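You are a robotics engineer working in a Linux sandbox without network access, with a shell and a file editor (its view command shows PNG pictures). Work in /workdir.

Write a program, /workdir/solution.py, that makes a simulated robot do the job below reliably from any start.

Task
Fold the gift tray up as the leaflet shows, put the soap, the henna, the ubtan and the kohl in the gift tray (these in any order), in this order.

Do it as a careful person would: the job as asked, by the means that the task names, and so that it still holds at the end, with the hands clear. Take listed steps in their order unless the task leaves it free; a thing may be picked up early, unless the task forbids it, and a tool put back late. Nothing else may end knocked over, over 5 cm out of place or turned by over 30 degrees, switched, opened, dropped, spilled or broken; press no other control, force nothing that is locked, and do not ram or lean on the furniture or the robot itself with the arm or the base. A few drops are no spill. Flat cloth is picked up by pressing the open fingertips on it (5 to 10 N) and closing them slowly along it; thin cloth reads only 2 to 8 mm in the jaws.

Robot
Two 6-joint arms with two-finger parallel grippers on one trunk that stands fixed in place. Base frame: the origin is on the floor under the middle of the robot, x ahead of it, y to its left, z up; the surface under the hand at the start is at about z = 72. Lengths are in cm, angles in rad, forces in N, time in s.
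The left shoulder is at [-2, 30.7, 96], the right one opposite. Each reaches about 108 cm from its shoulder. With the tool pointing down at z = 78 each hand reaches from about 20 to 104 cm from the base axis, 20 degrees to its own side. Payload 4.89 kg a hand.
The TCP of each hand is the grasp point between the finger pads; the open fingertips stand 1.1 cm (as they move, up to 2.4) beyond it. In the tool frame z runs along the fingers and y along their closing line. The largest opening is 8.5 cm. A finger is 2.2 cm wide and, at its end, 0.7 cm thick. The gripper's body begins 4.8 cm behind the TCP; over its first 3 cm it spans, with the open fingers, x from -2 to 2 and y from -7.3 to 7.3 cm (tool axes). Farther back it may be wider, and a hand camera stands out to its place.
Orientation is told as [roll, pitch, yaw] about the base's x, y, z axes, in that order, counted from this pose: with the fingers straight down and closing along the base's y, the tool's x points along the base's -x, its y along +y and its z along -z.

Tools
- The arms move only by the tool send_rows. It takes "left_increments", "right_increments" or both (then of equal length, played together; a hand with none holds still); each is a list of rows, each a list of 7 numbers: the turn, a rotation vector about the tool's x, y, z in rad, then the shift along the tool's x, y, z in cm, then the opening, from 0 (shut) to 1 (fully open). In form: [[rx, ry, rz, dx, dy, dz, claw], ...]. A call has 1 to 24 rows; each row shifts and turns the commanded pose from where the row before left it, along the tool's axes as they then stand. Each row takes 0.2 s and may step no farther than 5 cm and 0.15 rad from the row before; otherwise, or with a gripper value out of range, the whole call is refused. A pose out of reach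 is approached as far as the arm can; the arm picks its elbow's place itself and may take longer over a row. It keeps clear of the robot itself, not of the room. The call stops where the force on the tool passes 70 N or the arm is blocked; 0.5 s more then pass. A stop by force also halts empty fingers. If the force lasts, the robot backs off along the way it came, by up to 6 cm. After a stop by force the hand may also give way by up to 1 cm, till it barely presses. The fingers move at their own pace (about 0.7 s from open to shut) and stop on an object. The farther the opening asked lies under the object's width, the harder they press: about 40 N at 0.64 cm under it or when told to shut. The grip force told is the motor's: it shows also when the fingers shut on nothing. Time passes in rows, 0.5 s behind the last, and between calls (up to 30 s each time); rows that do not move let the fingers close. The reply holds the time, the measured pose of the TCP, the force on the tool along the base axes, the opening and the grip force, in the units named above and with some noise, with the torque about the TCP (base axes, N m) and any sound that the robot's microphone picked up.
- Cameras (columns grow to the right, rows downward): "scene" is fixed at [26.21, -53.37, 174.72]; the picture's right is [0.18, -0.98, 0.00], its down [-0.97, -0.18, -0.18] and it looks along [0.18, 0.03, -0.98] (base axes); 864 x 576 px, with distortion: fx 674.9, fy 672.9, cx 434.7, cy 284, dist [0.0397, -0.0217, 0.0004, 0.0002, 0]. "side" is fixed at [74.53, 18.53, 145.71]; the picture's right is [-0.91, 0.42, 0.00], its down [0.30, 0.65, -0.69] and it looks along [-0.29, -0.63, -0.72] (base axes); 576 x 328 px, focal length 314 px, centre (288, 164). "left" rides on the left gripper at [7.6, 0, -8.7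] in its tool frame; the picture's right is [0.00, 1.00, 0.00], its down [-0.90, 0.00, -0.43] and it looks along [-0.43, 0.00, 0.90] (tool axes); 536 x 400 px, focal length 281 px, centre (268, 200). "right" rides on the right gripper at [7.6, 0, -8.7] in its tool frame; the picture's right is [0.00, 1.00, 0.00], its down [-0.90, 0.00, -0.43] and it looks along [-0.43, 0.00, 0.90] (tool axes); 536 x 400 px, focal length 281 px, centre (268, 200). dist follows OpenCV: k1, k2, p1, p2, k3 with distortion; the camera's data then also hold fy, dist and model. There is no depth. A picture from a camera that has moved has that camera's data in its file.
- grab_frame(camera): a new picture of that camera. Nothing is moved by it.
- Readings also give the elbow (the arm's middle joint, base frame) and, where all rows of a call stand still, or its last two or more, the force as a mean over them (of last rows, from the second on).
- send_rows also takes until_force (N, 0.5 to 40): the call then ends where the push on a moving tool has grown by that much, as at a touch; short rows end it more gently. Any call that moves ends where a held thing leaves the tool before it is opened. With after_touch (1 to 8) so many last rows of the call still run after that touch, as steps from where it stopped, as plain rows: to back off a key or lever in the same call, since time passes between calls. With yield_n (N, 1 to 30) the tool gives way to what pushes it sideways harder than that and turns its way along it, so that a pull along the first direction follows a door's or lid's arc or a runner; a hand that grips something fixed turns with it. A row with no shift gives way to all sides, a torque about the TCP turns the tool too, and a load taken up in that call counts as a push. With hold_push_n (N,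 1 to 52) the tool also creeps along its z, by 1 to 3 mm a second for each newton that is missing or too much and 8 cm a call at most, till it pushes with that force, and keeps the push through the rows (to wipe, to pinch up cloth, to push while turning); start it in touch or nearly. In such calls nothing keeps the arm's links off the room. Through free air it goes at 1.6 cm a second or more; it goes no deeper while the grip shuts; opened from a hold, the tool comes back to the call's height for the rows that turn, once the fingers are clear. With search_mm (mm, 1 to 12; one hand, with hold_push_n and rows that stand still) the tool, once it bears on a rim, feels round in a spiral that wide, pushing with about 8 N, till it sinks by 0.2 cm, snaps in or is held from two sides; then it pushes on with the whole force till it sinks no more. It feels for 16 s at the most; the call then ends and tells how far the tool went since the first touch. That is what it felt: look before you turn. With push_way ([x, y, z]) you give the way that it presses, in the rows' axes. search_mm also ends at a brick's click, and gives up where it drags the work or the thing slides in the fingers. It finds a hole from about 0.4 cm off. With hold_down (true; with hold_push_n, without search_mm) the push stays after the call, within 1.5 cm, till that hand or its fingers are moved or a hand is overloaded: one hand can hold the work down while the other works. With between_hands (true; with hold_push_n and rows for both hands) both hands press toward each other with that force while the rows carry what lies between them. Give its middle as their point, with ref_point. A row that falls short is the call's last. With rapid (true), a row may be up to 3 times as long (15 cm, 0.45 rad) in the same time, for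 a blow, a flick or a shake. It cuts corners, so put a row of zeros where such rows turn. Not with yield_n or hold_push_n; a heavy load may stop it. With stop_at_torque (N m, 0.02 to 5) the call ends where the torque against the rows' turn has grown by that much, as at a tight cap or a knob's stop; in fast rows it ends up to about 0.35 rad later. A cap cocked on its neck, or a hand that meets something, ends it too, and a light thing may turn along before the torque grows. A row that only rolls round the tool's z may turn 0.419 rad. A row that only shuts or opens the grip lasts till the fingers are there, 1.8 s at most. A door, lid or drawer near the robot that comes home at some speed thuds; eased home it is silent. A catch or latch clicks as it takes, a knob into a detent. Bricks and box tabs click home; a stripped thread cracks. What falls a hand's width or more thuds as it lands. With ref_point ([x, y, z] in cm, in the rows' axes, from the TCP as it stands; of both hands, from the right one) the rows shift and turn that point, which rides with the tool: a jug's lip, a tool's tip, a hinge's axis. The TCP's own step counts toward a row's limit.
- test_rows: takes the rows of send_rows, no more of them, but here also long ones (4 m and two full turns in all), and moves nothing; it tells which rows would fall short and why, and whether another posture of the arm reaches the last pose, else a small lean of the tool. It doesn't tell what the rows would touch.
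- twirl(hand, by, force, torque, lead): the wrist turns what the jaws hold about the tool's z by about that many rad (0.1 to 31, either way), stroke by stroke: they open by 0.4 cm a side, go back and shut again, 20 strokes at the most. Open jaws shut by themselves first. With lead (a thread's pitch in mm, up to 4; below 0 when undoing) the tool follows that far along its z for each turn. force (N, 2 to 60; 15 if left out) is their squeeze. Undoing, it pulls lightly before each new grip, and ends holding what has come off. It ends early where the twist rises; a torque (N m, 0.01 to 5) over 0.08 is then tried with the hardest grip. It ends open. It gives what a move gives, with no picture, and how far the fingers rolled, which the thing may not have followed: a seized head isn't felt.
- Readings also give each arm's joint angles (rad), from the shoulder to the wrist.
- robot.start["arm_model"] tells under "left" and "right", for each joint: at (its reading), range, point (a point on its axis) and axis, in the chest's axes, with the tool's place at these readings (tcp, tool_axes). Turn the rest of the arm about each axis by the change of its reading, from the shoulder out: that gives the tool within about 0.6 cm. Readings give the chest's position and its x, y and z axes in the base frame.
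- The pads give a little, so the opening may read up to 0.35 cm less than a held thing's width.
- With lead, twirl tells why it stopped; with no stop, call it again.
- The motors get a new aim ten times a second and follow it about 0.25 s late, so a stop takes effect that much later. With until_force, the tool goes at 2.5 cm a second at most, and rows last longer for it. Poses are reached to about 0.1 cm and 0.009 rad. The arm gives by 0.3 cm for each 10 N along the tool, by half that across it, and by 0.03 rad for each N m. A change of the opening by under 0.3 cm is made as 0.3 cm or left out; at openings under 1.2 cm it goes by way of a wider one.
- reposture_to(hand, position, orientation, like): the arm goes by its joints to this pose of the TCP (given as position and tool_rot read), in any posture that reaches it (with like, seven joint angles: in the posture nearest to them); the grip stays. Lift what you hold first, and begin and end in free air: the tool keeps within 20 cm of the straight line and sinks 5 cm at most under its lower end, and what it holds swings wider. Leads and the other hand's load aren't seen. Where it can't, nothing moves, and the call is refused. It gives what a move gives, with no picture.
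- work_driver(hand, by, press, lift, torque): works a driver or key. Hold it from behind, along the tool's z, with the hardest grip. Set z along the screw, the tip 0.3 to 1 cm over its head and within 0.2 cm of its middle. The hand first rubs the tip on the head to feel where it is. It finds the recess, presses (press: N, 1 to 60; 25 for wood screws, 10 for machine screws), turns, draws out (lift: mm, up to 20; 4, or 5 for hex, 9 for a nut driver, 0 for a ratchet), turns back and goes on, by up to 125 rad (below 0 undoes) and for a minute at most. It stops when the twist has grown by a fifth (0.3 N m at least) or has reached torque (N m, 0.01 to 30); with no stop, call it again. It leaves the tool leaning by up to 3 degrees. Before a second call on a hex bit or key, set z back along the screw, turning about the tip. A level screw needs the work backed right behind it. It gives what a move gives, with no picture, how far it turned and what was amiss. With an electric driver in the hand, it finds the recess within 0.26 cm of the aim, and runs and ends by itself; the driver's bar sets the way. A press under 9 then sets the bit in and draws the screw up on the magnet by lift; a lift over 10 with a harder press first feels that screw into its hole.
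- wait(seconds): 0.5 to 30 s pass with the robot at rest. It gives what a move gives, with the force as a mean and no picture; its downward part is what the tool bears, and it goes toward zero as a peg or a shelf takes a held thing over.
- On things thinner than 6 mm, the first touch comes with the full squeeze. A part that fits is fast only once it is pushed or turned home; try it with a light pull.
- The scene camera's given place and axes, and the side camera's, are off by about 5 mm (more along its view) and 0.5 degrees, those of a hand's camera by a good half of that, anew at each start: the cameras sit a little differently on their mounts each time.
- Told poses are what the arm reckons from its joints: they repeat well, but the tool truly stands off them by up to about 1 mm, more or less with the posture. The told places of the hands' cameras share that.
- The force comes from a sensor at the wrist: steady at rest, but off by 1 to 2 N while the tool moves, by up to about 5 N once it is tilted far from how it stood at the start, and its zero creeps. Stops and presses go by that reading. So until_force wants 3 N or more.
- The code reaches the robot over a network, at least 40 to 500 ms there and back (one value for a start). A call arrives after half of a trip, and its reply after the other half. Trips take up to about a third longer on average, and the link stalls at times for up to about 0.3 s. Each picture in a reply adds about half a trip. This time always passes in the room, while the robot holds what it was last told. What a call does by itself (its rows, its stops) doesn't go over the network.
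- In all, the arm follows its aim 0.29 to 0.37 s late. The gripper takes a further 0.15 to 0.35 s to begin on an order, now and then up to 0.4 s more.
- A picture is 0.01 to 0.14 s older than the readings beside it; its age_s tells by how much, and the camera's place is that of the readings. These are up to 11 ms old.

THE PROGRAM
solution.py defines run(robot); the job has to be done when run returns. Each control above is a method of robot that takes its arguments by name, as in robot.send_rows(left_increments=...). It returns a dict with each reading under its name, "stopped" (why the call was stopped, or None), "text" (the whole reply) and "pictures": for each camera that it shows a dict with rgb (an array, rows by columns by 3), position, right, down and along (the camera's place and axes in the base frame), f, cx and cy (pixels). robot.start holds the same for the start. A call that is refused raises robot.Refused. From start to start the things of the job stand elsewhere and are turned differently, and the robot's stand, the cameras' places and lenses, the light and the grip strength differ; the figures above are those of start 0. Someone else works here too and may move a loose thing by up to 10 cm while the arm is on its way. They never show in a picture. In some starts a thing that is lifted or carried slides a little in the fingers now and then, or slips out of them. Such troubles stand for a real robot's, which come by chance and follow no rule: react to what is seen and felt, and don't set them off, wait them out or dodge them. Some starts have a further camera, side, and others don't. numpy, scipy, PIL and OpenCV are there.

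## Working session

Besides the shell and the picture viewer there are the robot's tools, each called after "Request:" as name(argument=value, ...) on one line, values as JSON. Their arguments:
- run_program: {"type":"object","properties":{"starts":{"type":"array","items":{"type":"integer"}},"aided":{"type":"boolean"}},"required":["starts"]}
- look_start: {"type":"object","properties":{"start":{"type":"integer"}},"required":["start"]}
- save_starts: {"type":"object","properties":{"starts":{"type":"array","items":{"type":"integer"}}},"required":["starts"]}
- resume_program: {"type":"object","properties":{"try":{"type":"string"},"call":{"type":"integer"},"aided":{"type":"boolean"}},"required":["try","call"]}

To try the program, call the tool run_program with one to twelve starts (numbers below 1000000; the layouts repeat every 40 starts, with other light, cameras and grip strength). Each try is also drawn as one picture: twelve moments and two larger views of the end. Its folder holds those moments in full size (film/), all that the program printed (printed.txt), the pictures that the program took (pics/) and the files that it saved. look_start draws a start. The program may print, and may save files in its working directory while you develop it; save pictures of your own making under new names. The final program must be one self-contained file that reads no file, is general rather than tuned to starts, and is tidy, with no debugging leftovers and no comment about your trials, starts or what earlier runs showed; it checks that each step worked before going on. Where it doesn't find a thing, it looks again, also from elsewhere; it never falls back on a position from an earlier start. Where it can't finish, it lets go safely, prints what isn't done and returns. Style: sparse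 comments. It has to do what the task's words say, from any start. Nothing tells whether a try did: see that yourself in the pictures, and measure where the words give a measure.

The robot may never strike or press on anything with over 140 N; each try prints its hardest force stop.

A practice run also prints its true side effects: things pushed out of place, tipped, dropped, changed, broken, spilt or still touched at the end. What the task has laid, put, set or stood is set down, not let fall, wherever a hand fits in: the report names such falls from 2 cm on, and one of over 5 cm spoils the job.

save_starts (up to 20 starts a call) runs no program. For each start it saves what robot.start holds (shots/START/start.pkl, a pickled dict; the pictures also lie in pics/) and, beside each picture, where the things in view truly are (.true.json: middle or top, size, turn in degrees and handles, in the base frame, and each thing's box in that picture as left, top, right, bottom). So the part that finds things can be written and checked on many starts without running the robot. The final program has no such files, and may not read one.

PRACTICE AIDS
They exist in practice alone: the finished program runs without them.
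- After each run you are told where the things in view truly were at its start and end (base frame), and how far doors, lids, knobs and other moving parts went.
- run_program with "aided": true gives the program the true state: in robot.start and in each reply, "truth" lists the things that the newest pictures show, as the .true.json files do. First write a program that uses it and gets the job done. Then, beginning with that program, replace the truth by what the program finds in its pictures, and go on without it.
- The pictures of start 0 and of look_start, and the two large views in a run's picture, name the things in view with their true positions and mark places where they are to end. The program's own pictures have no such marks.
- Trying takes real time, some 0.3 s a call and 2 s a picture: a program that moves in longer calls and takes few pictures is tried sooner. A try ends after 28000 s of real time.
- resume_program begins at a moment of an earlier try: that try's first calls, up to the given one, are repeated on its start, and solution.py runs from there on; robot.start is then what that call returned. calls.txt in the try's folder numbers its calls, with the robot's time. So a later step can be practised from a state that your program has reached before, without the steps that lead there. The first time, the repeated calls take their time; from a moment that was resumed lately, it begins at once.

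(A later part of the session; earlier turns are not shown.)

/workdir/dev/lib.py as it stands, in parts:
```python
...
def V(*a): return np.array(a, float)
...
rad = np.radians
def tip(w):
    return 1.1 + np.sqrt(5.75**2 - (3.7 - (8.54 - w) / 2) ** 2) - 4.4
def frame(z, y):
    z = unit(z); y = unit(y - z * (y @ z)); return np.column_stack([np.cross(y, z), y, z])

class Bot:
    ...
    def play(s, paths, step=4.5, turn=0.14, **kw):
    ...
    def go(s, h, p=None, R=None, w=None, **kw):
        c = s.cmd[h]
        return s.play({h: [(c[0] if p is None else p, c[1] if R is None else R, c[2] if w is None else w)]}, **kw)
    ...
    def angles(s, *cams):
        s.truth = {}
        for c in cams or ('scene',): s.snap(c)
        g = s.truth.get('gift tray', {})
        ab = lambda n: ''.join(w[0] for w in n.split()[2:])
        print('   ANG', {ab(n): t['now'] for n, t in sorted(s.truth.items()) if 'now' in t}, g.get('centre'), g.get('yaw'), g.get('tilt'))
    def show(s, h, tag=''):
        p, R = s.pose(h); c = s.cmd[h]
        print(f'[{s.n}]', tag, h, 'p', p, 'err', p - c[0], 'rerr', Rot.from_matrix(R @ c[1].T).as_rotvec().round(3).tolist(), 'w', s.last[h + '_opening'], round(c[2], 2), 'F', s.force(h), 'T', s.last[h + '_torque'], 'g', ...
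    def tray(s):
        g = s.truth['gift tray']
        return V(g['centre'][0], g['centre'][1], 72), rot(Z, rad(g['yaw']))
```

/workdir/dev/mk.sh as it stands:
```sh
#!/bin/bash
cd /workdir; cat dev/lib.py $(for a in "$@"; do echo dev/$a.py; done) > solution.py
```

```bash
cd /workdir; head -16 runs/004_start13/printed.txt | cut -c1-220; ls runs/004_start13 runs/004_start13/pics | head -60; head -5 runs/004_start13/calls.txt | cut -c1-300
cat > dev/mont.py <<'E'
import sys,glob
from PIL import Image
# mont.py out cols scale files...
out,cols,sc=sys.argv[1],int(sys.argv[2]),float(sys.argv[3])
fs=sys.argv[4:]
ims=[Image.open(f).convert('RGB') for f in fs]
w=int(max(i.width for i in ims)*sc);h=int(max(i.height for i in ims)*sc)
W=Image.new('RGB',(w*cols,h*((len(ims)+cols-1)//cols)))
from PIL import ImageDraw
for k,i in enumerate(ims):
    s=min(w/i.width,h/i.height); i=i.resize((int(i.width*s),int(i.height*s)),Image.LANCZOS)
    ImageDraw.Draw(i).text((3,3),'/'.join(fs[k].split('/')[1::2]),fill=(255,255,0))
    W.paste(i,((k%cols)*w,(k//cols)*h))
W.save(out)
E
python3 dev/mont.py pics/m.png 2 1.2 $(ls runs/004_start13/pics/*right.png | sed -n 2,5p)
```

```text
[[-0.4   0.78  0.48]
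 [ 0.5   0.63 -0.6 ]
 [-0.77 -0.   -0.64]]
[3] press right p [ 52.04 -25.42  73.47] err [0.03 0.04 0.26] rerr [0.002, -0.006, -0.002] w 7.95 8.0 F [-0.6  1.   6.5] T [0.1, -0.06, 0.01] g 2.2
[4] squeeze right p [ 52.39 -25.11  73.86] err [-0.01  0.04  0.3 ] rerr [0.007, -0.005, 0.0] w 6.84 7.0 F [-1.6 -1.1  4.3] T [0.14, -0.15, 0.0] g 3.9
   ANG {'bw': 0.0, 'fw': 0.2, 'lfe': 0.0, 'liw': -0.0, 'low': 0.0, 'lwt': -0.0, 'rfe': 0.0, 'riw': -0.0, 'row': 0.0, 'rwt': -0.0} [59.8, -19.2, 72.1] -52.0 0
  stopped: stopped in row 3 (right hand): the held thing left the tool; the commanded pose is now the measured one
[6] 5 right p [ 52.55 -25.02  74.22] err [0. 0. 0.] rerr [0.0, 0.0, 0.0] w 7.11 7.0 F [-0.4  0.2  1. ] T [-0.02, -0.02, -0.01] g 0.2
   ANG {'bw': 0.0, 'fw': 1.3, 'lfe': 0.0, 'liw': -0.0, 'low': 0.0, 'lwt': -0.0, 'rfe': 0.0, 'riw': -0.0, 'row': 0.0, 'rwt': -0.0} [59.9, -19.1, 72.1] -52.0 0
[8] 12 right p [ 52.97 -24.75  74.72] err [0.09 0.01 0.17] rerr [0.002, -0.003, -0.002] w 6.81 6.7 F [1.  1.3 3.7] T [-0.05, -0.08, -0.04] g 1.0
   ANG {'bw': 0.0, 'fw': 1.3, 'lfe': 0.0, 'liw': -0.0, 'low': 0.0, 'lwt': -0.0, 'rfe': 0.0, 'riw': -0.0, 'row': 0.0, 'rwt': -0.0} [59.9, -19.1, 72.1] -51.0 0
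[10] 20 right p [ 53.4  -24.4   75.14] err [0.11 0.03 0.09] rerr [0.003, -0.0, -0.002] w 6.51 6.4 F [0.4 1.9 3.3] T [-0.09, -0.09, 0.04] g 0.8
   ANG {'bw': 0.0, 'fw': 1.3, 'lfe': 0.0, 'low': 0.0, 'lwt': -0.0, 'rbe': 0.0, 'rfe': 0.0, 'riw': -0.0, 'row': 0.0, 'rwt': -0.0} [59.8, -19.2, 72.1] -52.0 0
[12] 30 right p [ 53.93 -23.94  75.54] err [0.06 0.02 0.01] rerr [0.003, 0.0, 0.005] w 6.12 6.0 F [-0.2  2.1  2. ] T [-0.1, -0.03, 0.07] g 0.3
   ANG {'bw': 0.0, 'fw': 1.2, 'lbe': 0.0, 'lfe': 0.0, 'low': 0.0, 'lwt': -0.0, 'rbe': 0.0, 'rfe': 0.0, 'row': 0.0, 'rwt': -0.0} [59.8, -19.2, 72.1] -52.0 0
[14] 35 right p [ 54.53 -23.46  75.66] err [ 0.03 -0.01  0.06] rerr [0.0, -0.002, -0.002] w 5.01 5.0 F [-0.8  2.1  1.1] T [-0.27, -0.03, 0.15] g 0.0
runs/004_start13:
calls.txt
film
film.png
pics
printed.txt
solution.py

runs/004_start13/pics:
000_left.json
000_left.png
000_right.json
000_right.png
000_scene.json
000_scene.png
000_side.json
000_side.png
006_right.json
006_right.png
009_right.json
009_right.png
011_right.json
011_right.png
013_right.json
013_right.png
016_right.json
016_right.png
018_right.json
018_right.png
020_right.json
020_right.png
023_right.json
023_right.png
025_right.json
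025_right.png
028_right.json
028_right.png
030_right.json
030_right.png
033_right.json
033_right.png
036_right.json
036_right.png
039_right.json
039_right.png
042_right.json
042_right.png
043_side.json
043_side.png
1 2.8 s send_rows
2 4.3 s send_rows
3 6.0 s send_rows
4 8.9 s send_rows
5 9.2 s grab_frame
```

View /workdir/pics/m.png

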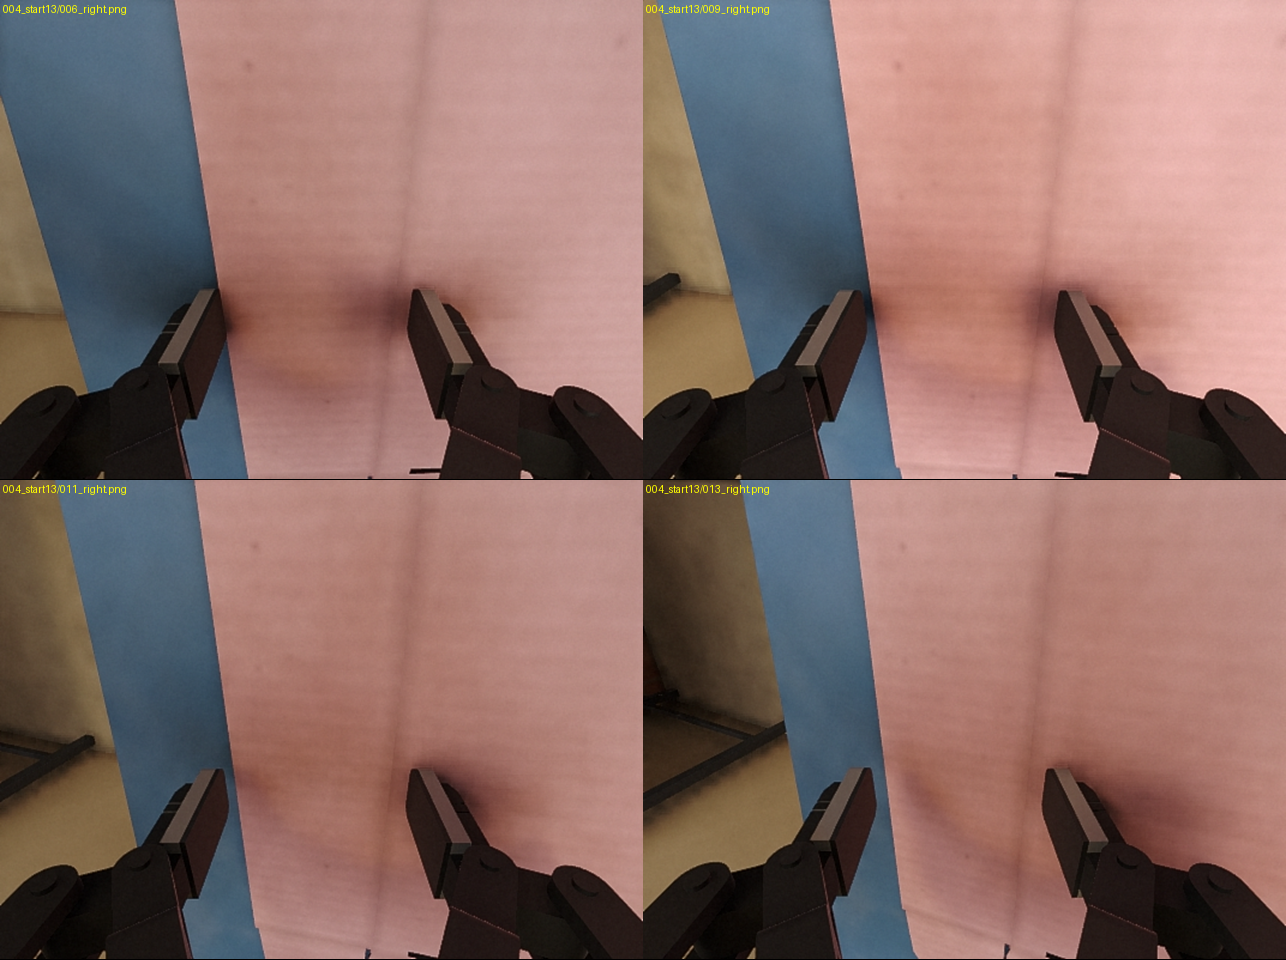

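```bash
cd /workdir; cat > dev/e2.py <<'E'
def run(robot):
    b = Bot(robot)
    o, T = b.tray()
    h = 'right'
    u = T[:, 1] * (-1)      # outward, front wall
    if u[0] > 0: u = -u
    ysign = 1 if np.cross(u, -Z)[0] < 0 else -1
    def pose(yi, zi, w, phi):
        e = u * np.cos(phi) + Z * np.sin(phi); z = u * np.sin(phi) - Z * np.cos(phi)
        R = frame(z, e * ysign)
        zi = zi + max(0, 0.5 * np.sin(phi))
        return (o + u * yi + Z * zi + e * w / 2 - z * tip(w), R, w)
    yi = 5.0; zi = -0.6
    b.play({h: [pose(yi, 12, 8.4, 0)]})
    b.play({h: [pose(yi, 1.0, 8.4, -0.0)]})
    b.play({h: [pose(yi, zi, 8.4, -0.0)]}, step=0.3); b.show(h, 'press')
    b.play({h: [pose(yi, zi, 7.6, -0.0)]}, step=0.1); b.show(h, 'squeeze')
    b.angles('right')
    for phi, w in [(3, 7.3), (7, 7.0), (12, 6.7), (20, 6.3), (30, 5.8), (35, 5.0), (35, 4.0), (25, 3.0), (10, 2.0), (0, 1.5), (10,1.2), (25, 1.2)]:
        b.play({h: [pose(yi, zi, w, rad(phi))]}, step=0.3, turn=0.03); b.show(h, f'{phi}')
        b.angles('right')
        if phi == 20 and b.truth.get('gift tray front wall', {}).get('now', 50) < 8: return
    b.play({h: [pose(yi, 0.6, 1.2, 0)]}, step=0.3, turn=0.06)
    b.play({h: [pose(4.6, 0.6, 6, 0)]}, step=0.3, turn=0.06)
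    b.angles('right')
    b.play({h: [pose(4.6, 15, 6, 0)]})
    b.angles('right')
    robot.wait(seconds=20)
    b.angles('right', 'side')
E
sed -i "s/{ab(n): t\['now'\] for n, t in sorted(s.truth.items()) if 'now' in t}/' '.join(f\"{ab(n)}={t['now']:.0f}\" for n, t in sorted(s.truth.items()) if abs(t.get('now', 0)) > 0.5)/" dev/lib.py
dev/mk.sh e2
```

```text
(no output)
```

Request:
run_program(starts=[13], aided=true)

```text
start 13: the program ran to its end; ended at 17 s after 13 calls; force stops 0; side effects: gift tray is still touched; picture: runs/005_start13/film.png
truly, at the start (base frame, cm): gift tray middle [59.5, -19.4, 72.1], turned -51.0 degrees; soap middle [32.0, 5.9, 73.3], turned -109.0 degrees; gift tray inside top [59.8, -19.1, 72.3], turned -51.0 degrees; henna middle [69.1, -45.8, 73.1], turned -159.0 degrees; ubtan middle [53.8, 25.0, 73.5], turned -159.0 degrees; kohl middle [91.5, -38.4, 73.1], turned 4.0 degrees; gift tray left back ear middle [58.7, -2.8, 72.1], turned to 0.0 degrees (shut 90.0, open 0.0); gift tray left wall top middle [48.6, -5.7, 72.1], turned to 0.0 degrees (shut 90.0, open 0.0); gift tray left inner wall middle [46.5, -3.0, 72.1], turned to 0.0 degrees (shut 90.0, open 0.0); gift tray left outer wall middle [50.8, -8.4, 72.1], turned to 0.0 degrees (shut 90.0, open 0.0); gift tray back wall middle [67.2, -13.3, 72.1], turned to 0.0 degrees (shut 90.0, open 0.0); leaflet middle [86.2, -11.5, 85.3], turned -57.0 degrees; gift tray right front ear middle [60.3, -36.0, 72.1], turned to 0.0 degrees (shut 90.0, open 0.0); gift tray right wall top middle [70.4, -33.1, 72.1], turned to 0.0 degrees (shut 90.0, open 0.0); gift tray right inner wall middle [72.5, -35.7, 72.1], turned to 0.0 degrees (shut 90.0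, open 0.0); gift tray right outer wall middle [68.2, -30.3, 72.1], turned to 0.0 degrees (shut 90.0, open 0.0)
truly, at the end (base frame, cm): gift tray middle [59.6, -19.4, 72.1], turned -51.0 degrees; soap middle [32.0, 5.9, 73.3], turned -109.0 degrees; gift tray inside top [59.9, -19.2, 72.3], turned -51.0 degrees; henna middle [69.1, -45.8, 73.1], turned -159.0 degrees; ubtan middle [53.8, 25.0, 73.5], turned -159.0 degrees; kohl middle [91.5, -38.4, 73.1], turned 4.0 degrees; gift tray front wall middle [51.9, -25.5, 72.2], turned to 0.7 degrees (shut 90.0, open 0.0); gift tray right front ear middle [60.4, -36.0, 72.2], turned to 0.0 degrees (shut 90.0, open 0.0); gift tray left front ear middle [43.6, -14.9, 72.2], turned to 0.0 degrees (shut 90.0, open 0.0); gift tray right outer wall middle [68.3, -30.4, 72.2], turned to 0.0 degrees (shut 90.0, open 0.0); gift tray left outer wall middle [50.9, -8.5, 72.2], turned to 0.0 degrees (shut 90.0, open 0.0); gift tray back wall middle [67.3, -13.3, 72.2], turned to 0.0 degrees (shut 90.0, open 0.0); gift tray right wall top middle [70.5, -33.1, 72.2], turned to -0.0 degrees (shut 90.0, open 0.0); gift tray left wall top middle [48.7, -5.7, 72.2], turned to -0.0 degrees (shut 90.0, open 0.0); gift tray right back ear middle [75.5, -23.9, 72.2], turned to 0.0 degrees (shut 90.0, open 0.0); gift tray left back ear middle [58.7, -2.8, 72.2], turned to 0.0 degrees (shut 90.0, open 0.0)
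truly, parts that move: gift tray left back ear turns from 90 (shut) to 0 (open) degrees: 0 at the start, 0 to 0 on the way, 0 at the end; gift tray left wall top turns from 90 (shut) to 0 (open) degrees: 0 at the start, 0 to 0 on the way, -0 at the end; gift tray left inner wall turns from 90 (shut) to 0 (open) degrees: 0 at the start, 0 to 0 on the way, 0 at the end; gift tray left outer wall turns from 90 (shut) to 0 (open) degrees: 0 at the start, 0 to 0.1 on the way, 0 at the end; gift tray back wall turns from 90 (shut) to 0 (open) degrees: 0 at the start, 0 to 0 on the way, 0 at the end; gift tray right front ear turns from 90 (shut) to 0 (open) degrees: 0 at the start, 0 to 0 on the way, 0 at the end; gift tray right wall top turns from 90 (shut) to 0 (open) degrees: 0 at the start, 0 to 0 on the way, -0 at the end; gift tray right inner wall turns from 90 (shut) to 0 (open) degrees: 0 at the start, 0 to 0 on the way, -0 at the end
[3] press right p [ 52.56 -25.01  73.18] err [0.21 0.18 0.62] rerr [0.009, -0.014, 0.0] w 8.64 8.4 F [ 0.   1.7 14.4] T [0.26, -0.27, 0.03] g 3.4
[4] squeeze right p [ 52.68 -24.91  73.5 ] err [0.02 0.03 0.64] rerr [0.012, -0.02, 0.0] w 7.83 7.6 F [-4.6 -4.3 16.5] T [0.43, -0.46, -0.01] g 14.5
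   ANG  [59.6, -19.3, 72.1] -51.0 0
[6] 3 right p [ 52.89 -24.77  73.81] err [0.05 0.02 0.64] rerr [0.01, -0.016, 0.0] w 7.56 7.3 F [-4.6 -2.6 14.1] T [0.27, -0.48, -0.01] g 12.6
   ANG fw=4 [59.9, -19.1, 72.1] -51.0 0
  stopped: stopped in row 3 (right hand): the held thing left the tool; the commanded pose is now the measured one
[8] 7 right p [ 53.26 -24.47  74.06] err [0. 0. 0.] rerr [0.0, 0.0, 0.0] w 7.05 7.0 F [-1.1  0.4  2.6] T [0.04, -0.06, 0.01] g 0.0
   ANG fw=1 [59.9, -19.1, 72.1] -51.0 0
[10] 12 right p [ 53.5  -24.35  73.98] err [0.15 0.03 0.08] rerr [0.004, -0.001, 0.0] w 6.93 6.7 F [1.4 2.4 4.2] T [-0.06, -0.12, 0.02] g 2.0
   ANG fw=1 [59.6, -19.4, 72.1] -51.0 0
[12] 20 right p [ 53.85 -24.06  74.38] err [ 0.05 -0.05  0.  ] rerr [0.003, 0.005, -0.001] w 6.57 6.3 F [-0.7  0.5  1.7] T [-0.13, -0.07, 0.03] g 0.0
   ANG fw=1 [59.6, -19.4, 72.1] -51.0 0
```

```bash
cd /workdir; cat $(ls -d runs/* | tail -1)/printed.txt | cut -c1-200
```

```text
[3] press right p [ 52.56 -25.01  73.18] err [0.21 0.18 0.62] rerr [0.009, -0.014, 0.0] w 8.64 8.4 F [ 0.   1.7 14.4] T [0.26, -0.27, 0.03] g 3.4
[4] squeeze right p [ 52.68 -24.91  73.5 ] err [0.02 0.03 0.64] rerr [0.012, -0.02, 0.0] w 7.83 7.6 F [-4.6 -4.3 16.5] T [0.43, -0.46, -0.01] g 14.5
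   ANG  [59.6, -19.3, 72.1] -51.0 0
[6] 3 right p [ 52.89 -24.77  73.81] err [0.05 0.02 0.64] rerr [0.01, -0.016, 0.0] w 7.56 7.3 F [-4.6 -2.6 14.1] T [0.27, -0.48, -0.01] g 12.6
   ANG fw=4 [59.9, -19.1, 72.1] -51.0 0
  stopped: stopped in row 3 (right hand): the held thing left the tool; the commanded pose is now the measured one
[8] 7 right p [ 53.26 -24.47  74.06] err [0. 0. 0.] rerr [0.0, 0.0, 0.0] w 7.05 7.0 F [-1.1  0.4  2.6] T [0.04, -0.06, 0.01] g 0.0
   ANG fw=1 [59.9, -19.1, 72.1] -51.0 0
[10] 12 right p [ 53.5  -24.35  73.98] err [0.15 0.03 0.08] rerr [0.004, -0.001, 0.0] w 6.93 6.7 F [1.4 2.4 4.2] T [-0.06, -0.12, 0.02] g 2.0
   ANG fw=1 [59.6, -19.4, 72.1] -51.0 0
[12] 20 right p [ 53.85 -24.06  74.38] err [ 0.05 -0.05  0.  ] rerr [0.003, 0.005, -0.001] w 6.57 6.3 F [-0.7  0.5  1.7] T [-0.13, -0.07, 0.03] g 0.0
   ANG fw=1 [59.6, -19.4, 72.1] -51.0 0
```

```bash
cd /workdir; cat > dev/vis.py <<'E'
import numpy as np, cv2, pickle, json
def project(c, P):
    d = np.asarray(P, float) - np.asarray(c['position'])
    z = d @ np.asarray(c['along']); zz = np.where(z > 1e-3, z, np.nan)
    x = d @ np.asarray(c['right']) / zz; y = d @ np.asarray(c['down']) / zz
    if c.get('dist') is not None:
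        k1, k2, p1, p2, k3 = c['dist']; r = x * x + y * y
        r = np.where(r < 1.5, r, np.nan)
        g = 1 + r * (k1 + r * (k2 + r * k3))
        x, y = x * g + 2 * p1 * x * y + p2 * (r + 2 * x * x), y * g + p1 * (r + 2 * y * y) + 2 * p2 * x * y
    return np.stack([c['f'] * x + c['cx'], c.get('fy', c['f']) * y + c['cy']], -1)
def ortho(c, xs, ys, z=72.):
    Xg, Yg = np.meshgrid(xs, ys, indexing='ij')
    uv = np.nan_to_num(project(c, np.stack([Xg, Yg, np.full_like(Xg, z)], -1)), nan=-9).astype(np.float32) - 0.5
    return cv2.remap(c['rgb'], uv[..., 0], uv[..., 1], cv2.INTER_LINEAR)
def load(s):
    d = pickle.load(open(f'/workdir/shots/{s}/start.pkl', 'rb')); T = {}
    for c in d['pictures']:
        for t in json.load(open(f'/workdir/shots/{s}/pics/000_{c}.true.json'))['things']: T[t['name']] = t
    return d, T
E
cat > dev/tops.py <<'E'
import sys; sys.path.insert(0,'/workdir/dev')
from vis import *
xs=np.arange(130,-10,-0.5); ys=np.arange(60,-130,-0.5)
W=[]
for s in range(30):
    d,T=load(s); im=ortho(d['pictures']['scene'],xs,ys).copy()
    px=lambda x,y:(int((60-y)*2),int((130-x)*2))
    for yb,col in((42,(255,255,0)),(-42,(255,0,0))):
        cv2.circle(im,px(6,yb),5,col,-1); cv2.circle(im,px(6,yb),184,col,1)
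    cv2.putText(im,str(s),(5,20),0,0.7,(255,255,255),2)
    W.append(im)
cv2.imwrite('/workdir/pics/tops.png',np.vstack([np.hstack(W[i*5:i*5+5]) for i in range(6)])[...,::-1])
E
python3 dev/tops.py
```

```text
(no output)
```

View /workdir/pics/tops.png

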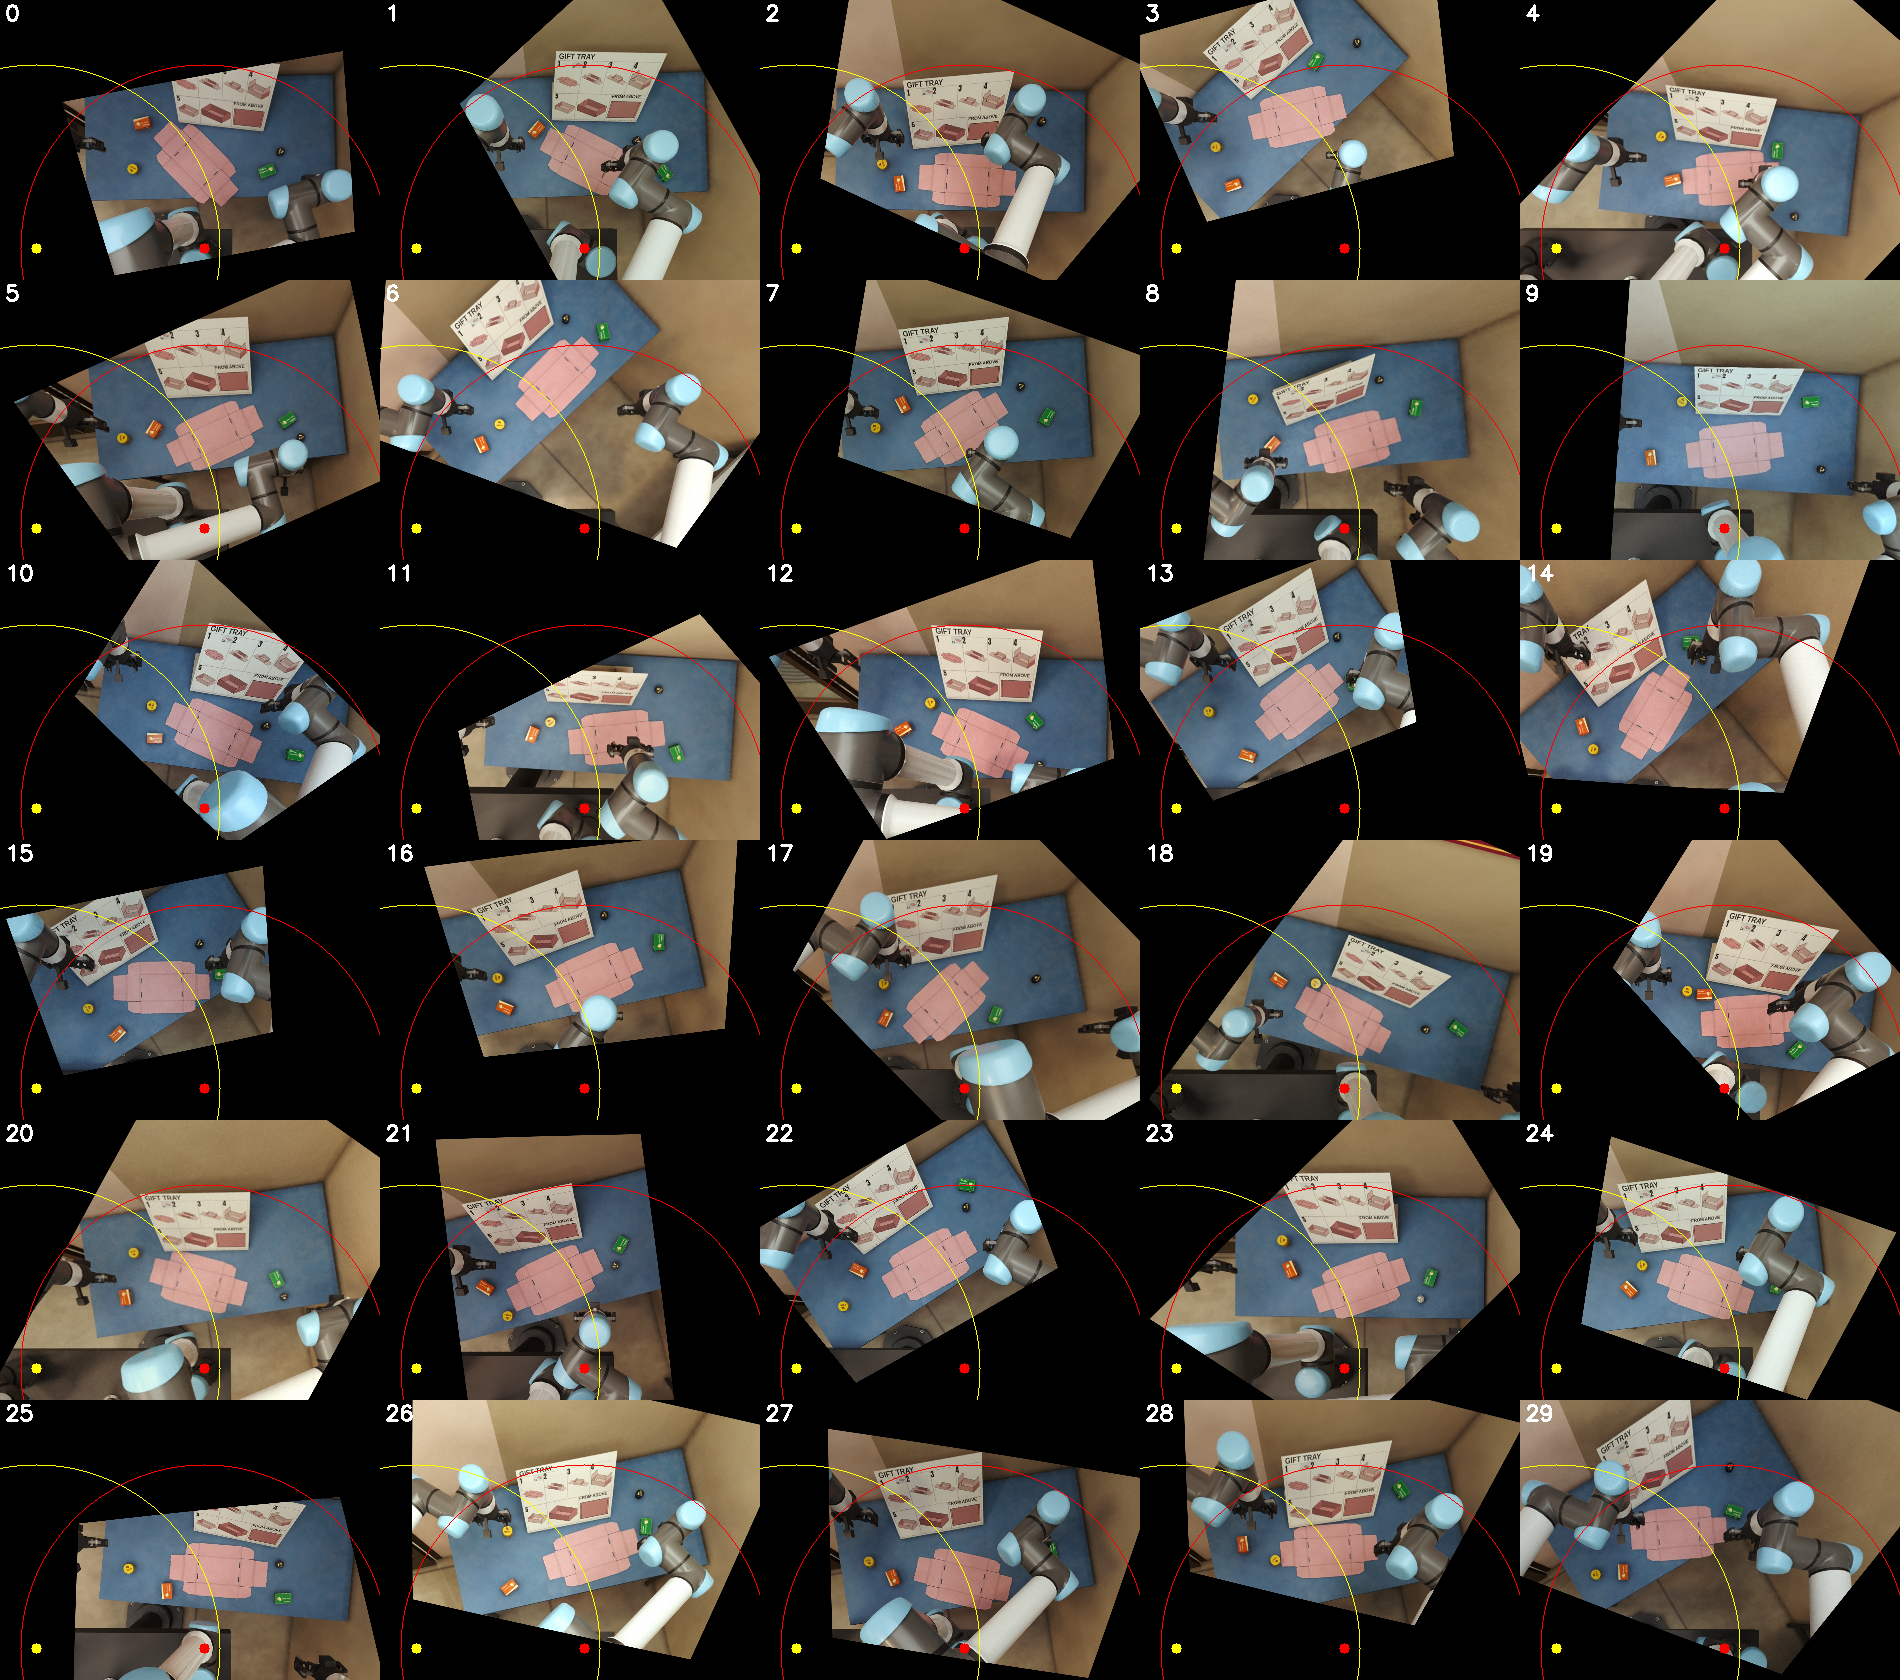

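```bash
cd /workdir; cat > dev/t1.py <<'E'
import sys; sys.path.insert(0,'/workdir/dev')
from vis import *
for s in range(30):
    d,T=load(s)
    xs=np.arange(-10,140,0.25); ys=np.arange(-130,70,0.25)
    im=ortho(d['pictures']['scene'],xs,ys).astype(float)+1
    m=((im[...,2]>1.25*im[...,0])&(im[...,2]>1.02*im[...,1])&(im[...,2]>30)).astype(np.uint8)
    m=cv2.morphologyEx(m,cv2.MORPH_OPEN,np.ones((5,5)))
    m&=(im.sum(-1)<400)
    cs,_=cv2.findContours(m,cv2.RETR_LIST,cv2.CHAIN_APPROX_NONE)
    P=np.vstack([c[:,0] for c in cs if len(c)>200]); P=np.c_[xs[P[:,1]],ys[P[:,0]]]
    g=np.array(T['gift tray']['centre'][:2]); best=(0,)
    for a in np.radians(np.arange(-30,60,0.25)):
        n=np.array([np.cos(a),np.sin(a)]); t=(g-P)@n
        hs,e=np.histogram(t,np.arange(8,30,0.25)); hs=np.convolve(hs,[1,1],'same'); k=hs.argmax()
        if hs[k]>best[0]: best=(hs[k],np.degrees(a),e[k])
    a=np.radians(best[1]); n=np.array([np.cos(a),np.sin(a)]); l=np.array([-n[1],n[0]])
    f=lambda p:np.round([(np.array(p[:2])-g)@n+best[2],(np.array(p[:2])-g)@l]).astype(int).tolist()
    print(s,'edge ang %.1f dist %.1f'%best[1:],'rel yaw %.0f'%((T['gift tray']['yaw']-best[1])%180-90),{k[:2]:f(T[k]['centre']) for k in ['soap','ubtan','henna','kohl','leaflet'] if k in T},'R',f([6,-42]),'L',f([6,42]))
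E
python3 dev/t1.py
```

```text
0 edge ang 1.2 dist 17.2 rel yaw -46 {'so': [37, 26], 'ub': [15, 30], 'he': [13, -35], 'ko': [22, -42]} R [-25, -4] L [-24, 80]
1 edge ang 2.0 dist 17.8 rel yaw -29 {'so': [34, 25], 'ub': [33, 45], 'he': [9, -37], 'ko': [26, -24]} R [-27, 3] L [-24, 87]
2 edge ang -0.8 dist 15.0 rel yaw -3 {'so': [12, 33], 'ub': [22, 42], 'he': [35, -25], 'ko': [44, -36], 'le': [42, 7]} R [-19, 1] L [-20, 85]
3 edge ang 43.5 dist 16.8 rel yaw -30 {'so': [14, 46], 'ub': [33, 39], 'he': [30, -26], 'ko': [23, -47]} R [-47, 28] L [10, 89]
4 edge ang -6.0 dist 22.5 rel yaw 11 {'so': [18, 28], 'ub': [39, 36], 'he': [38, -21], 'ko': [7, -33]} R [-13, 0] L [-22, 84]
5 edge ang 6.8 dist 17.2 rel yaw 18 {'so': [23, 29], 'ub': [20, 44], 'he': [20, -37], 'ko': [11, -42]} R [-29, 12] L [-19, 95]
6 edge ang 42.8 dist 16.8 rel yaw 2 {'so': [18, 50], 'ub': [19, 37], 'he': [18, -32], 'ko': [35, -23]} R [-47, 42] L [10, 103]
7 edge ang 4.0 dist 19.2 rel yaw 28 {'so': [32, 28], 'ub': [22, 41], 'he': [21, -42], 'ko': [37, -31]} R [-32, 2] L [-26, 86]
8 edge ang 5.2 dist 13.0 rel yaw 11 {'so': [15, 40], 'ub': [39, 47], 'he': [27, -33], 'ko': [42, -16]} R [-30, 8] L [-22, 91]
9 edge ang -3.2 dist 19.5 rel yaw 10 {'so': [13, 41], 'ub': [41, 27], 'he': [45, -35], 'ko': [13, -43]} R [-20, 3] L [-25, 87]
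10 edge ang -8.0 dist 19.5 rel yaw -16 {'so': [12, 29], 'ub': [28, 32], 'he': [14, -41], 'ko': [26, -25], 'le': [48, -6]} R [-19, -1] L [-31, 82]
11 edge ang -3.5 dist 17.2 rel yaw 10 {'so': [16, 42], 'ub': [23, 33], 'he': [12, -30], 'ko': [43, -19], 'le': [43, 15]} R [-19, 13] L [-24, 96]
12 edge ang -22.0 dist 14.8 rel yaw -3 {'so': [7, 37], 'ub': [23, 29], 'he': [35, -21], 'ko': [15, -31]} R [-19, -5] L [-51, 73]
13 edge ang 33.5 dist 18.5 rel yaw 6 {'so': [10, 36], 'ub': [38, 40], 'he': [12, -27], 'ko': [35, -34], 'le': [45, -8]} R [-39, 11] L [8, 81]
14 edge ang 40.2 dist 17.5 rel yaw 19 {'so': [35, 32], 'ub': [23, 35], 'he': [32, -35], 'ko': [22, -34], 'le': [46, -1]} R [-42, 5] L [13, 69]
15 edge ang 32.0 dist 18.2 rel yaw -31 {'so': [10, 31], 'ub': [28, 36], 'he': [7, -29], 'ko': [26, -27], 'le': [48, 10]} R [-36, 10] L [8, 81]
16 edge ang 12.2 dist 16.2 rel yaw 11 {'so': [11, 46], 'ub': [26, 46], 'he': [26, -35], 'ko': [45, -11], 'le': [43, 18]} R [-37, 18] L [-19, 100]
17 edge ang 10.0 dist 17.0 rel yaw 33 {'so': [14, 31], 'ub': [30, 29], 'he': [6, -23], 'ko': [21, -46], 'le': [49, -1]} R [-28, -1] L [-13, 81]
18 edge ang -14.8 dist 16.8 rel yaw -13 {'so': [28, 36], 'ub': [31, 18], 'he': [27, -55], 'ko': [22, -40]} R [-16, -10] L [-38, 71]
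19 edge ang -7.0 dist 21.5 rel yaw 11 {'so': [31, 24], 'ub': [32, 33], 'he': [10, -24], 'ko': [28, -30]} R [-14, 7] L [-24, 90]
20 edge ang 8.8 dist 19.5 rel yaw -24 {'so': [17, 37], 'ub': [38, 29], 'he': [15, -39], 'ko': [6, -41]} R [-24, 4] L [-11, 87]
21 edge ang 14.8 dist 18.8 rel yaw 10 {'so': [24, 34], 'ub': [8, 26], 'he': [27, -36], 'ko': [18, -30], 'le': [47, 2]} R [-29, -3] L [-8, 78]
22 edge ang 33.2 dist 16.2 rel yaw -4 {'so': [32, 31], 'ub': [22, 47], 'he': [39, -37], 'ko': [30, -30], 'le': [48, 4]} R [-37, 13] L [9, 83]
23 edge ang -0.8 dist 15.5 rel yaw 21 {'so': [22, 34], 'ub': [36, 38], 'he': [20, -34], 'ko': [9, -30]} R [-26, 9] L [-27, 93]
24 edge ang 7.0 dist 15.5 rel yaw -26 {'so': [18, 38], 'ub': [29, 30], 'he': [11, -35], 'ko': [28, -31], 'le': [46, 9]} R [-26, -3] L [-16, 80]
25 edge ang -5.2 dist 19.0 rel yaw 1 {'so': [7, 24], 'ub': [16, 43], 'he': [9, -33], 'ko': [25, -29]} R [-20, 4] L [-28, 88]
26 edge ang 12.5 dist 19.8 rel yaw 6 {'so': [12, 44], 'ub': [39, 38], 'he': [27, -29], 'ko': [44, -29]} R [-28, 14] L [-9, 96]
27 edge ang 9.2 dist 14.5 rel yaw -22 {'so': [20, 34], 'ub': [30, 44], 'he': [21, -45], 'ko': [26, -28], 'le': [49, 7]} R [-21, 5] L [-7, 87]
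28 edge ang -13.5 dist 26.8 rel yaw 18 {'so': [19, 42], 'ub': [15, 24], 'he': [63, -27], 'ko': [33, -30]} R [-19, -19] L [-39, 63]
29 edge ang 31.0 dist 14.2 rel yaw -26 {'so': [12, 34], 'ub': [17, 46], 'he': [9, -28], 'ko': [29, -38]} R [-47, 10] L [-4, 82]
```

```bash
cd /workdir; cat > dev/e3.py <<'E'
def run(robot):
    b = Bot(robot)
    o, T = b.tray()
    h = 'right'
    u = T[:, 1] * (-1)
    if u[0] > 0: u = -u
    ysign = 1 if np.cross(u, -Z)[0] < 0 else -1
    R = frame(-Z, u * ysign)
    b.go(h, o + Z * 12, R, 8.4)
    b.go(h, o + Z * (tip(8.4) + 1))
    b.go(h, o + Z * (tip(8.4) - 0.0), step=0.3); b.show(h, 'press')
    n = V(np.cos(rad(33.5)), np.sin(rad(33.5)), 0)
    o = o - n * 7.5; u = -n
    b.go(h, o + Z * tip(8.4), frame(-Z, u * ysign), step=0.8, turn=0.03); b.show(h, 'slid')
    b.go(h, o + Z * 6)
    b.angles('right'); print(o)
    o, T = b.tray()
    def pose(yi, zi, w, phi):
        e = u * np.cos(phi) + Z * np.sin(phi); z = u * np.sin(phi) - Z * np.cos(phi)
        R = frame(z, e * ysign)
        zi = zi + max(0, 0.5 * np.sin(phi))
        return (o + u * yi + Z * zi + e * w / 2 - z * tip(w), R, w)
    yi = 5.6; zi = -0.1
    b.play({h: [pose(yi, 3.0, 8.4, rad(-15))]})
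    b.play({h: [pose(yi, zi, 8.4, rad(-15))]}, step=0.5); b.show(h, 'press')
    for phi, w in [(-15, 7.0), (-5, 7.0), (5, 6.7), (15, 6.0), (20, 5.0), (20, 4.0), (20, 3.0), (10, 2.0), (0, 1.5)]:
        b.play({h: [pose(yi, zi, w, rad(phi))]}, step=0.3, turn=0.05); b.show(h, f'{phi}')
        b.angles('right')
    b.play({h: [pose(yi, zi, 5, 0)]}, step=0.3, turn=0.06)
    b.angles('right')
    for phi in (15, 30, 45):
        b.play({h: [pose(yi, zi, 1.6, 0), pose(yi, zi, 1.6, rad(phi))]}, step=0.3, turn=0.06); b.show(h, f'{phi}')
        b.angles('right')
        b.play({h: [pose(yi, zi, 1.6, rad(10)), pose(yi, zi, 6, rad(10))]}, step=0.3, turn=0.06)
        b.angles('right')
    b.play({h: [pose(4.6, 0.6, 6, 0), pose(4.6, 15, 6, 0)]})
    b.angles('right')
    robot.wait(seconds=20)
    b.angles('right', 'side')
E
dev/mk.sh e3
cat > dev/last.sh <<'E'
#!/bin/bash
cd /workdir; cat $(ls -d runs/* | tail -1)/printed.txt | cut -c1-${1:-200}
E
chmod +x dev/last.sh
```

```text
(no output)
```

Request:
run_program(starts=[13], aided=true)

```text
start 13: the program ran to its end; ended at 86 s after 45 calls; force stops 0; side effects: none; picture: runs/006_start13/film.png
truly, at the start (base frame, cm): gift tray middle [59.5, -19.4, 72.1], turned -51.0 degrees; soap middle [32.0, 5.9, 73.3], turned -109.0 degrees; gift tray inside top [59.8, -19.1, 72.3], turned -51.0 degrees; henna middle [69.1, -45.8, 73.1], turned -159.0 degrees; ubtan middle [53.8, 25.0, 73.5], turned -159.0 degrees; kohl middle [91.5, -38.4, 73.1], turned 4.0 degrees; gift tray left back ear middle [58.7, -2.8, 72.1], turned to 0.0 degrees (shut 90.0, open 0.0); gift tray left wall top middle [48.6, -5.7, 72.1], turned to 0.0 degrees (shut 90.0, open 0.0); gift tray left inner wall middle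 [46.5, -3.0, 72.1], turned to 0.0 degrees (shut 90.0, open 0.0); gift tray left outer wall middle [50.8, -8.4, 72.1], turned to 0.0 degrees (shut 90.0, open 0.0); gift tray back wall middle [67.2, -13.3, 72.1], turned to 0.0 degrees (shut 90.0, open 0.0); leaflet middle [86.2, -11.5, 85.3], turned -57.0 degrees; gift tray right front ear middle [60.3, -36.0, 72.1], turned to 0.0 degrees (shut 90.0, open 0.0); gift tray right wall top middle [70.4, -33.1, 72.1], turned to 0.0 degrees (shut 90.0, open 0.0); gift tray right inner wall middle [72.5, -35.7, 72.1], turned to 0.0 degrees (shut 90.0, open 0.0); gift tray right outer wall middle [68.2, -30.3, 72.1], turned to 0.0 degrees (shut 90.0, open 0.0)
truly, at the end (base frame, cm): gift tray middle [55.7, -22.2, 72.1], turned -56.0 degrees; soap middle [32.0, 5.9, 73.3], turned -109.0 degrees; gift tray inside top [56.1, -21.9, 72.3], turned -56.0 degrees; henna middle [69.2, -46.0, 73.1], turned -156.0 degrees; ubtan middle [53.8, 25.0, 73.5], turned -159.0 degrees; kohl middle [91.5, -38.4, 73.1], turned 4.0 degrees; gift tray front wall middle [47.6, -27.6, 72.3], turned to 2.0 degrees (shut 90.0, open 0.0); gift tray left front ear middle [40.2, -16.3, 72.3], turned to 0.1 degrees (shut 90.0, open 0.0); gift tray right front ear middle [55.2, -38.8, 72.3], turned to 0.1 degrees (shut 90.0, open 0.0); gift tray left outer wall middle [47.9, -10.5, 72.2], turned to 0.1 degrees (shut 90.0, open 0.0); gift tray right outer wall middle [63.5, -33.8, 72.2], turned to 0.1 degrees (shut 90.0, open 0.0); gift tray back wall middle [63.9, -16.7, 72.2], turned to 0.0 degrees (shut 90.0, open 0.0); gift tray left wall top middle [46.0, -7.6, 72.2], turned to -0.0 degrees (shut 90.0, open 0.0); gift tray right wall top middle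 [65.5, -36.7, 72.2], turned to 0.0 degrees (shut 90.0, open 0.0); gift tray left inner wall middle [44.1, -4.8, 72.2], turned to -0.0 degrees (shut 90.0, open 0.0); gift tray left back ear middle [56.3, -5.6, 72.2], turned to 0.0 degrees (shut 90.0, open 0.0)
truly, parts that move: gift tray left back ear turns from 90 (shut) to 0 (open) degrees: 0 at the start, 0 to 0 on the way, 0 at the end; gift tray left wall top turns from 90 (shut) to 0 (open) degrees: 0 at the start, 0 to 0 on the way, -0 at the end; gift tray left inner wall turns from 90 (shut) to 0 (open) degrees: 0 at the start, 0 to 0 on the way, -0 at the end; gift tray left outer wall turns from 90 (shut) to 0 (open) degrees: 0 at the start, 0 to 0.3 on the way, 0.1 at the end; gift tray back wall turns from 90 (shut) to 0 (open) degrees: 0 at the start, 0 to 0 on the way, 0 at the end; gift tray right front ear turns from 90 (shut) to 0 (open) degrees: 0 at the start, 0 to 0.1 on the way, 0.1 at the end; gift tray right wall top turns from 90 (shut) to 0 (open) degrees: 0 at the start, 0 to 0 on the way, 0 at the end; gift tray right inner wall turns from 90 (shut) to 0 (open) degrees: 0 at the start, 0 to 0 on the way, 0 at the end
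 -56.0 0
[11] -5 right p [ 46.97 -27.69  73.44] err [-0.03  0.    0.2 ] rerr [0.012, -0.014, 0.005] w 7.17 7.0 F [-5.  -2.1  5.9] T [0.27, -0.43, 0.04] g 6.9
   ANG fw=6 [54.8, -22.6, 72.1] -56.0 0
[13] 5 right p [ 47.44 -27.41  74.23] err [0.07 0.04 0.27] rerr [0.011, -0.013, 0.002] w 6.81 6.7 F [-2.   1.2  7.4] T [0.15, -0.43, 0.08] g 4.2
   ANG fw=9 [55.3, -22.4, 72.1] -56.0 0
  stopped: stopped in row 4 (right hand): the held thing left the tool; the commanded pose is now the measured one
[15] 15 right p [ 48.11 -27.    74.82] err [0. 0. 0.] rerr [0.0, 0.0, 0.0] w 6.09 6.0 F [0.2 1.3 2.6] T [-0.13, -0.02, 0.02] g 0.3
   ANG fw=2 [55.6, -22.2, 72.1] -56.0 0
[17] 20 right p [ 48.72 -26.56  75.08] err [0.05 0.03 0.17] rerr [0.004, -0.001, 0.002] w 5.07 5.0 F [-0.5  1.6  2.8] T [-0.1, -0.08, 0.01] g 0.0
   ANG fw=2 [55.5, -22.2, 72.2] -56.0 0
[19] 20 right p [ 49.09 -26.29  74.97] err [-0.02  0.01  0.08] rerr [0.003, 0.001, 0.002] w 4.05 4.0 F [-1.   2.3  2. ] T [-0.19, 0.02, 0.1] g 0.1
   ANG fw=2 [55.5, -22.2, 72.1] -56.0 0
[21] 20 right p [ 49.55 -26.    74.9 ] err [0.02 0.02 0.08] rerr [0.003, 0.001, 0.002] w 3.09 3.0 F [-0.7  1.4  2.2] T [-0.17, -0.02, 0.04] g 0.1
   ANG fw=2 [55.6, -22.2, 72.2] -56.0 0
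[23] 10 right p [ 49.59 -26.03  74.68] err [ 0.03 -0.03  0.12] rerr [0.0, 0.003, 0.0] w 2.01 2.0 F [-0.7  0.6  3.2] T [-0.12, -0.05, 0.02] g 0.2
   ANG fw=2 [55.6, -22.2, 72.2] -56.0 0
[25] 0 right p [ 49.39 -26.14  74.73] err [-0.01 -0.04  0.38] rerr [-0.003, 0.001, 0.002] w 1.35 1.5 F [-2.2  0.   8.9] T [-0.02, 0.13, 0.06] g 0.0
   ANG fw=2 [55.6, -22.2, 72.4] -56.0 2
   ANG  [55.6, -22.2, 72.2] -56.0 0
  stopped: stopped in row 9 (right hand): the held thing left the tool; the commanded pose is now the measured one
[29] 15 right p [ 49.77 -25.88  74.78] err [0. 0. 0.] rerr [0.0, 0.0, 0.0] w 1.59 1.6 F [-0.4  0.2  1.7] T [-0.07, 0.02, -0.01] g 0.1
   ANG fw=2 [56.0, -22.0, 72.2] -57.0 0
   ANG fw=2 [55.9, -22.1, 72.2] -57.0 0
[33] 30 right p [ 50.49 -25.45  74.66] err [ 0.02 -0.05 -0.01] rerr [0.003, -0.0, 0.0] w 1.65 1.6 F [-0.7  1.7  1.8] T [-0.26, 0.06, 0.09] g 0.1
   ANG fw=2 [55.5, -22.3, 72.1] -56.0 0
   ANG fw=2 [55.7, -22.2, 72.2] -56.0 0
[37] 45 right p [ 51.03 -25.01  74.54] err [ 0.03  0.04 -0.01] rerr [0.002, 0.001, -0.004] w 1.65 1.6 F [-0.7  2.4  2.5] T [-0.31, 0.01, 0.21] g 0.0
   ANG fw=2 [55.7, -22.2, 72.1] -56.0 0
   ANG fw=2 [55.7, -22.2, 72.2] -56.0 0
   ANG fw=2 [55.7, -22.2, 72.1] -56.0 0
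   ANG fw=2 [55.7, -22.2, 72.1] -56.0 0
```

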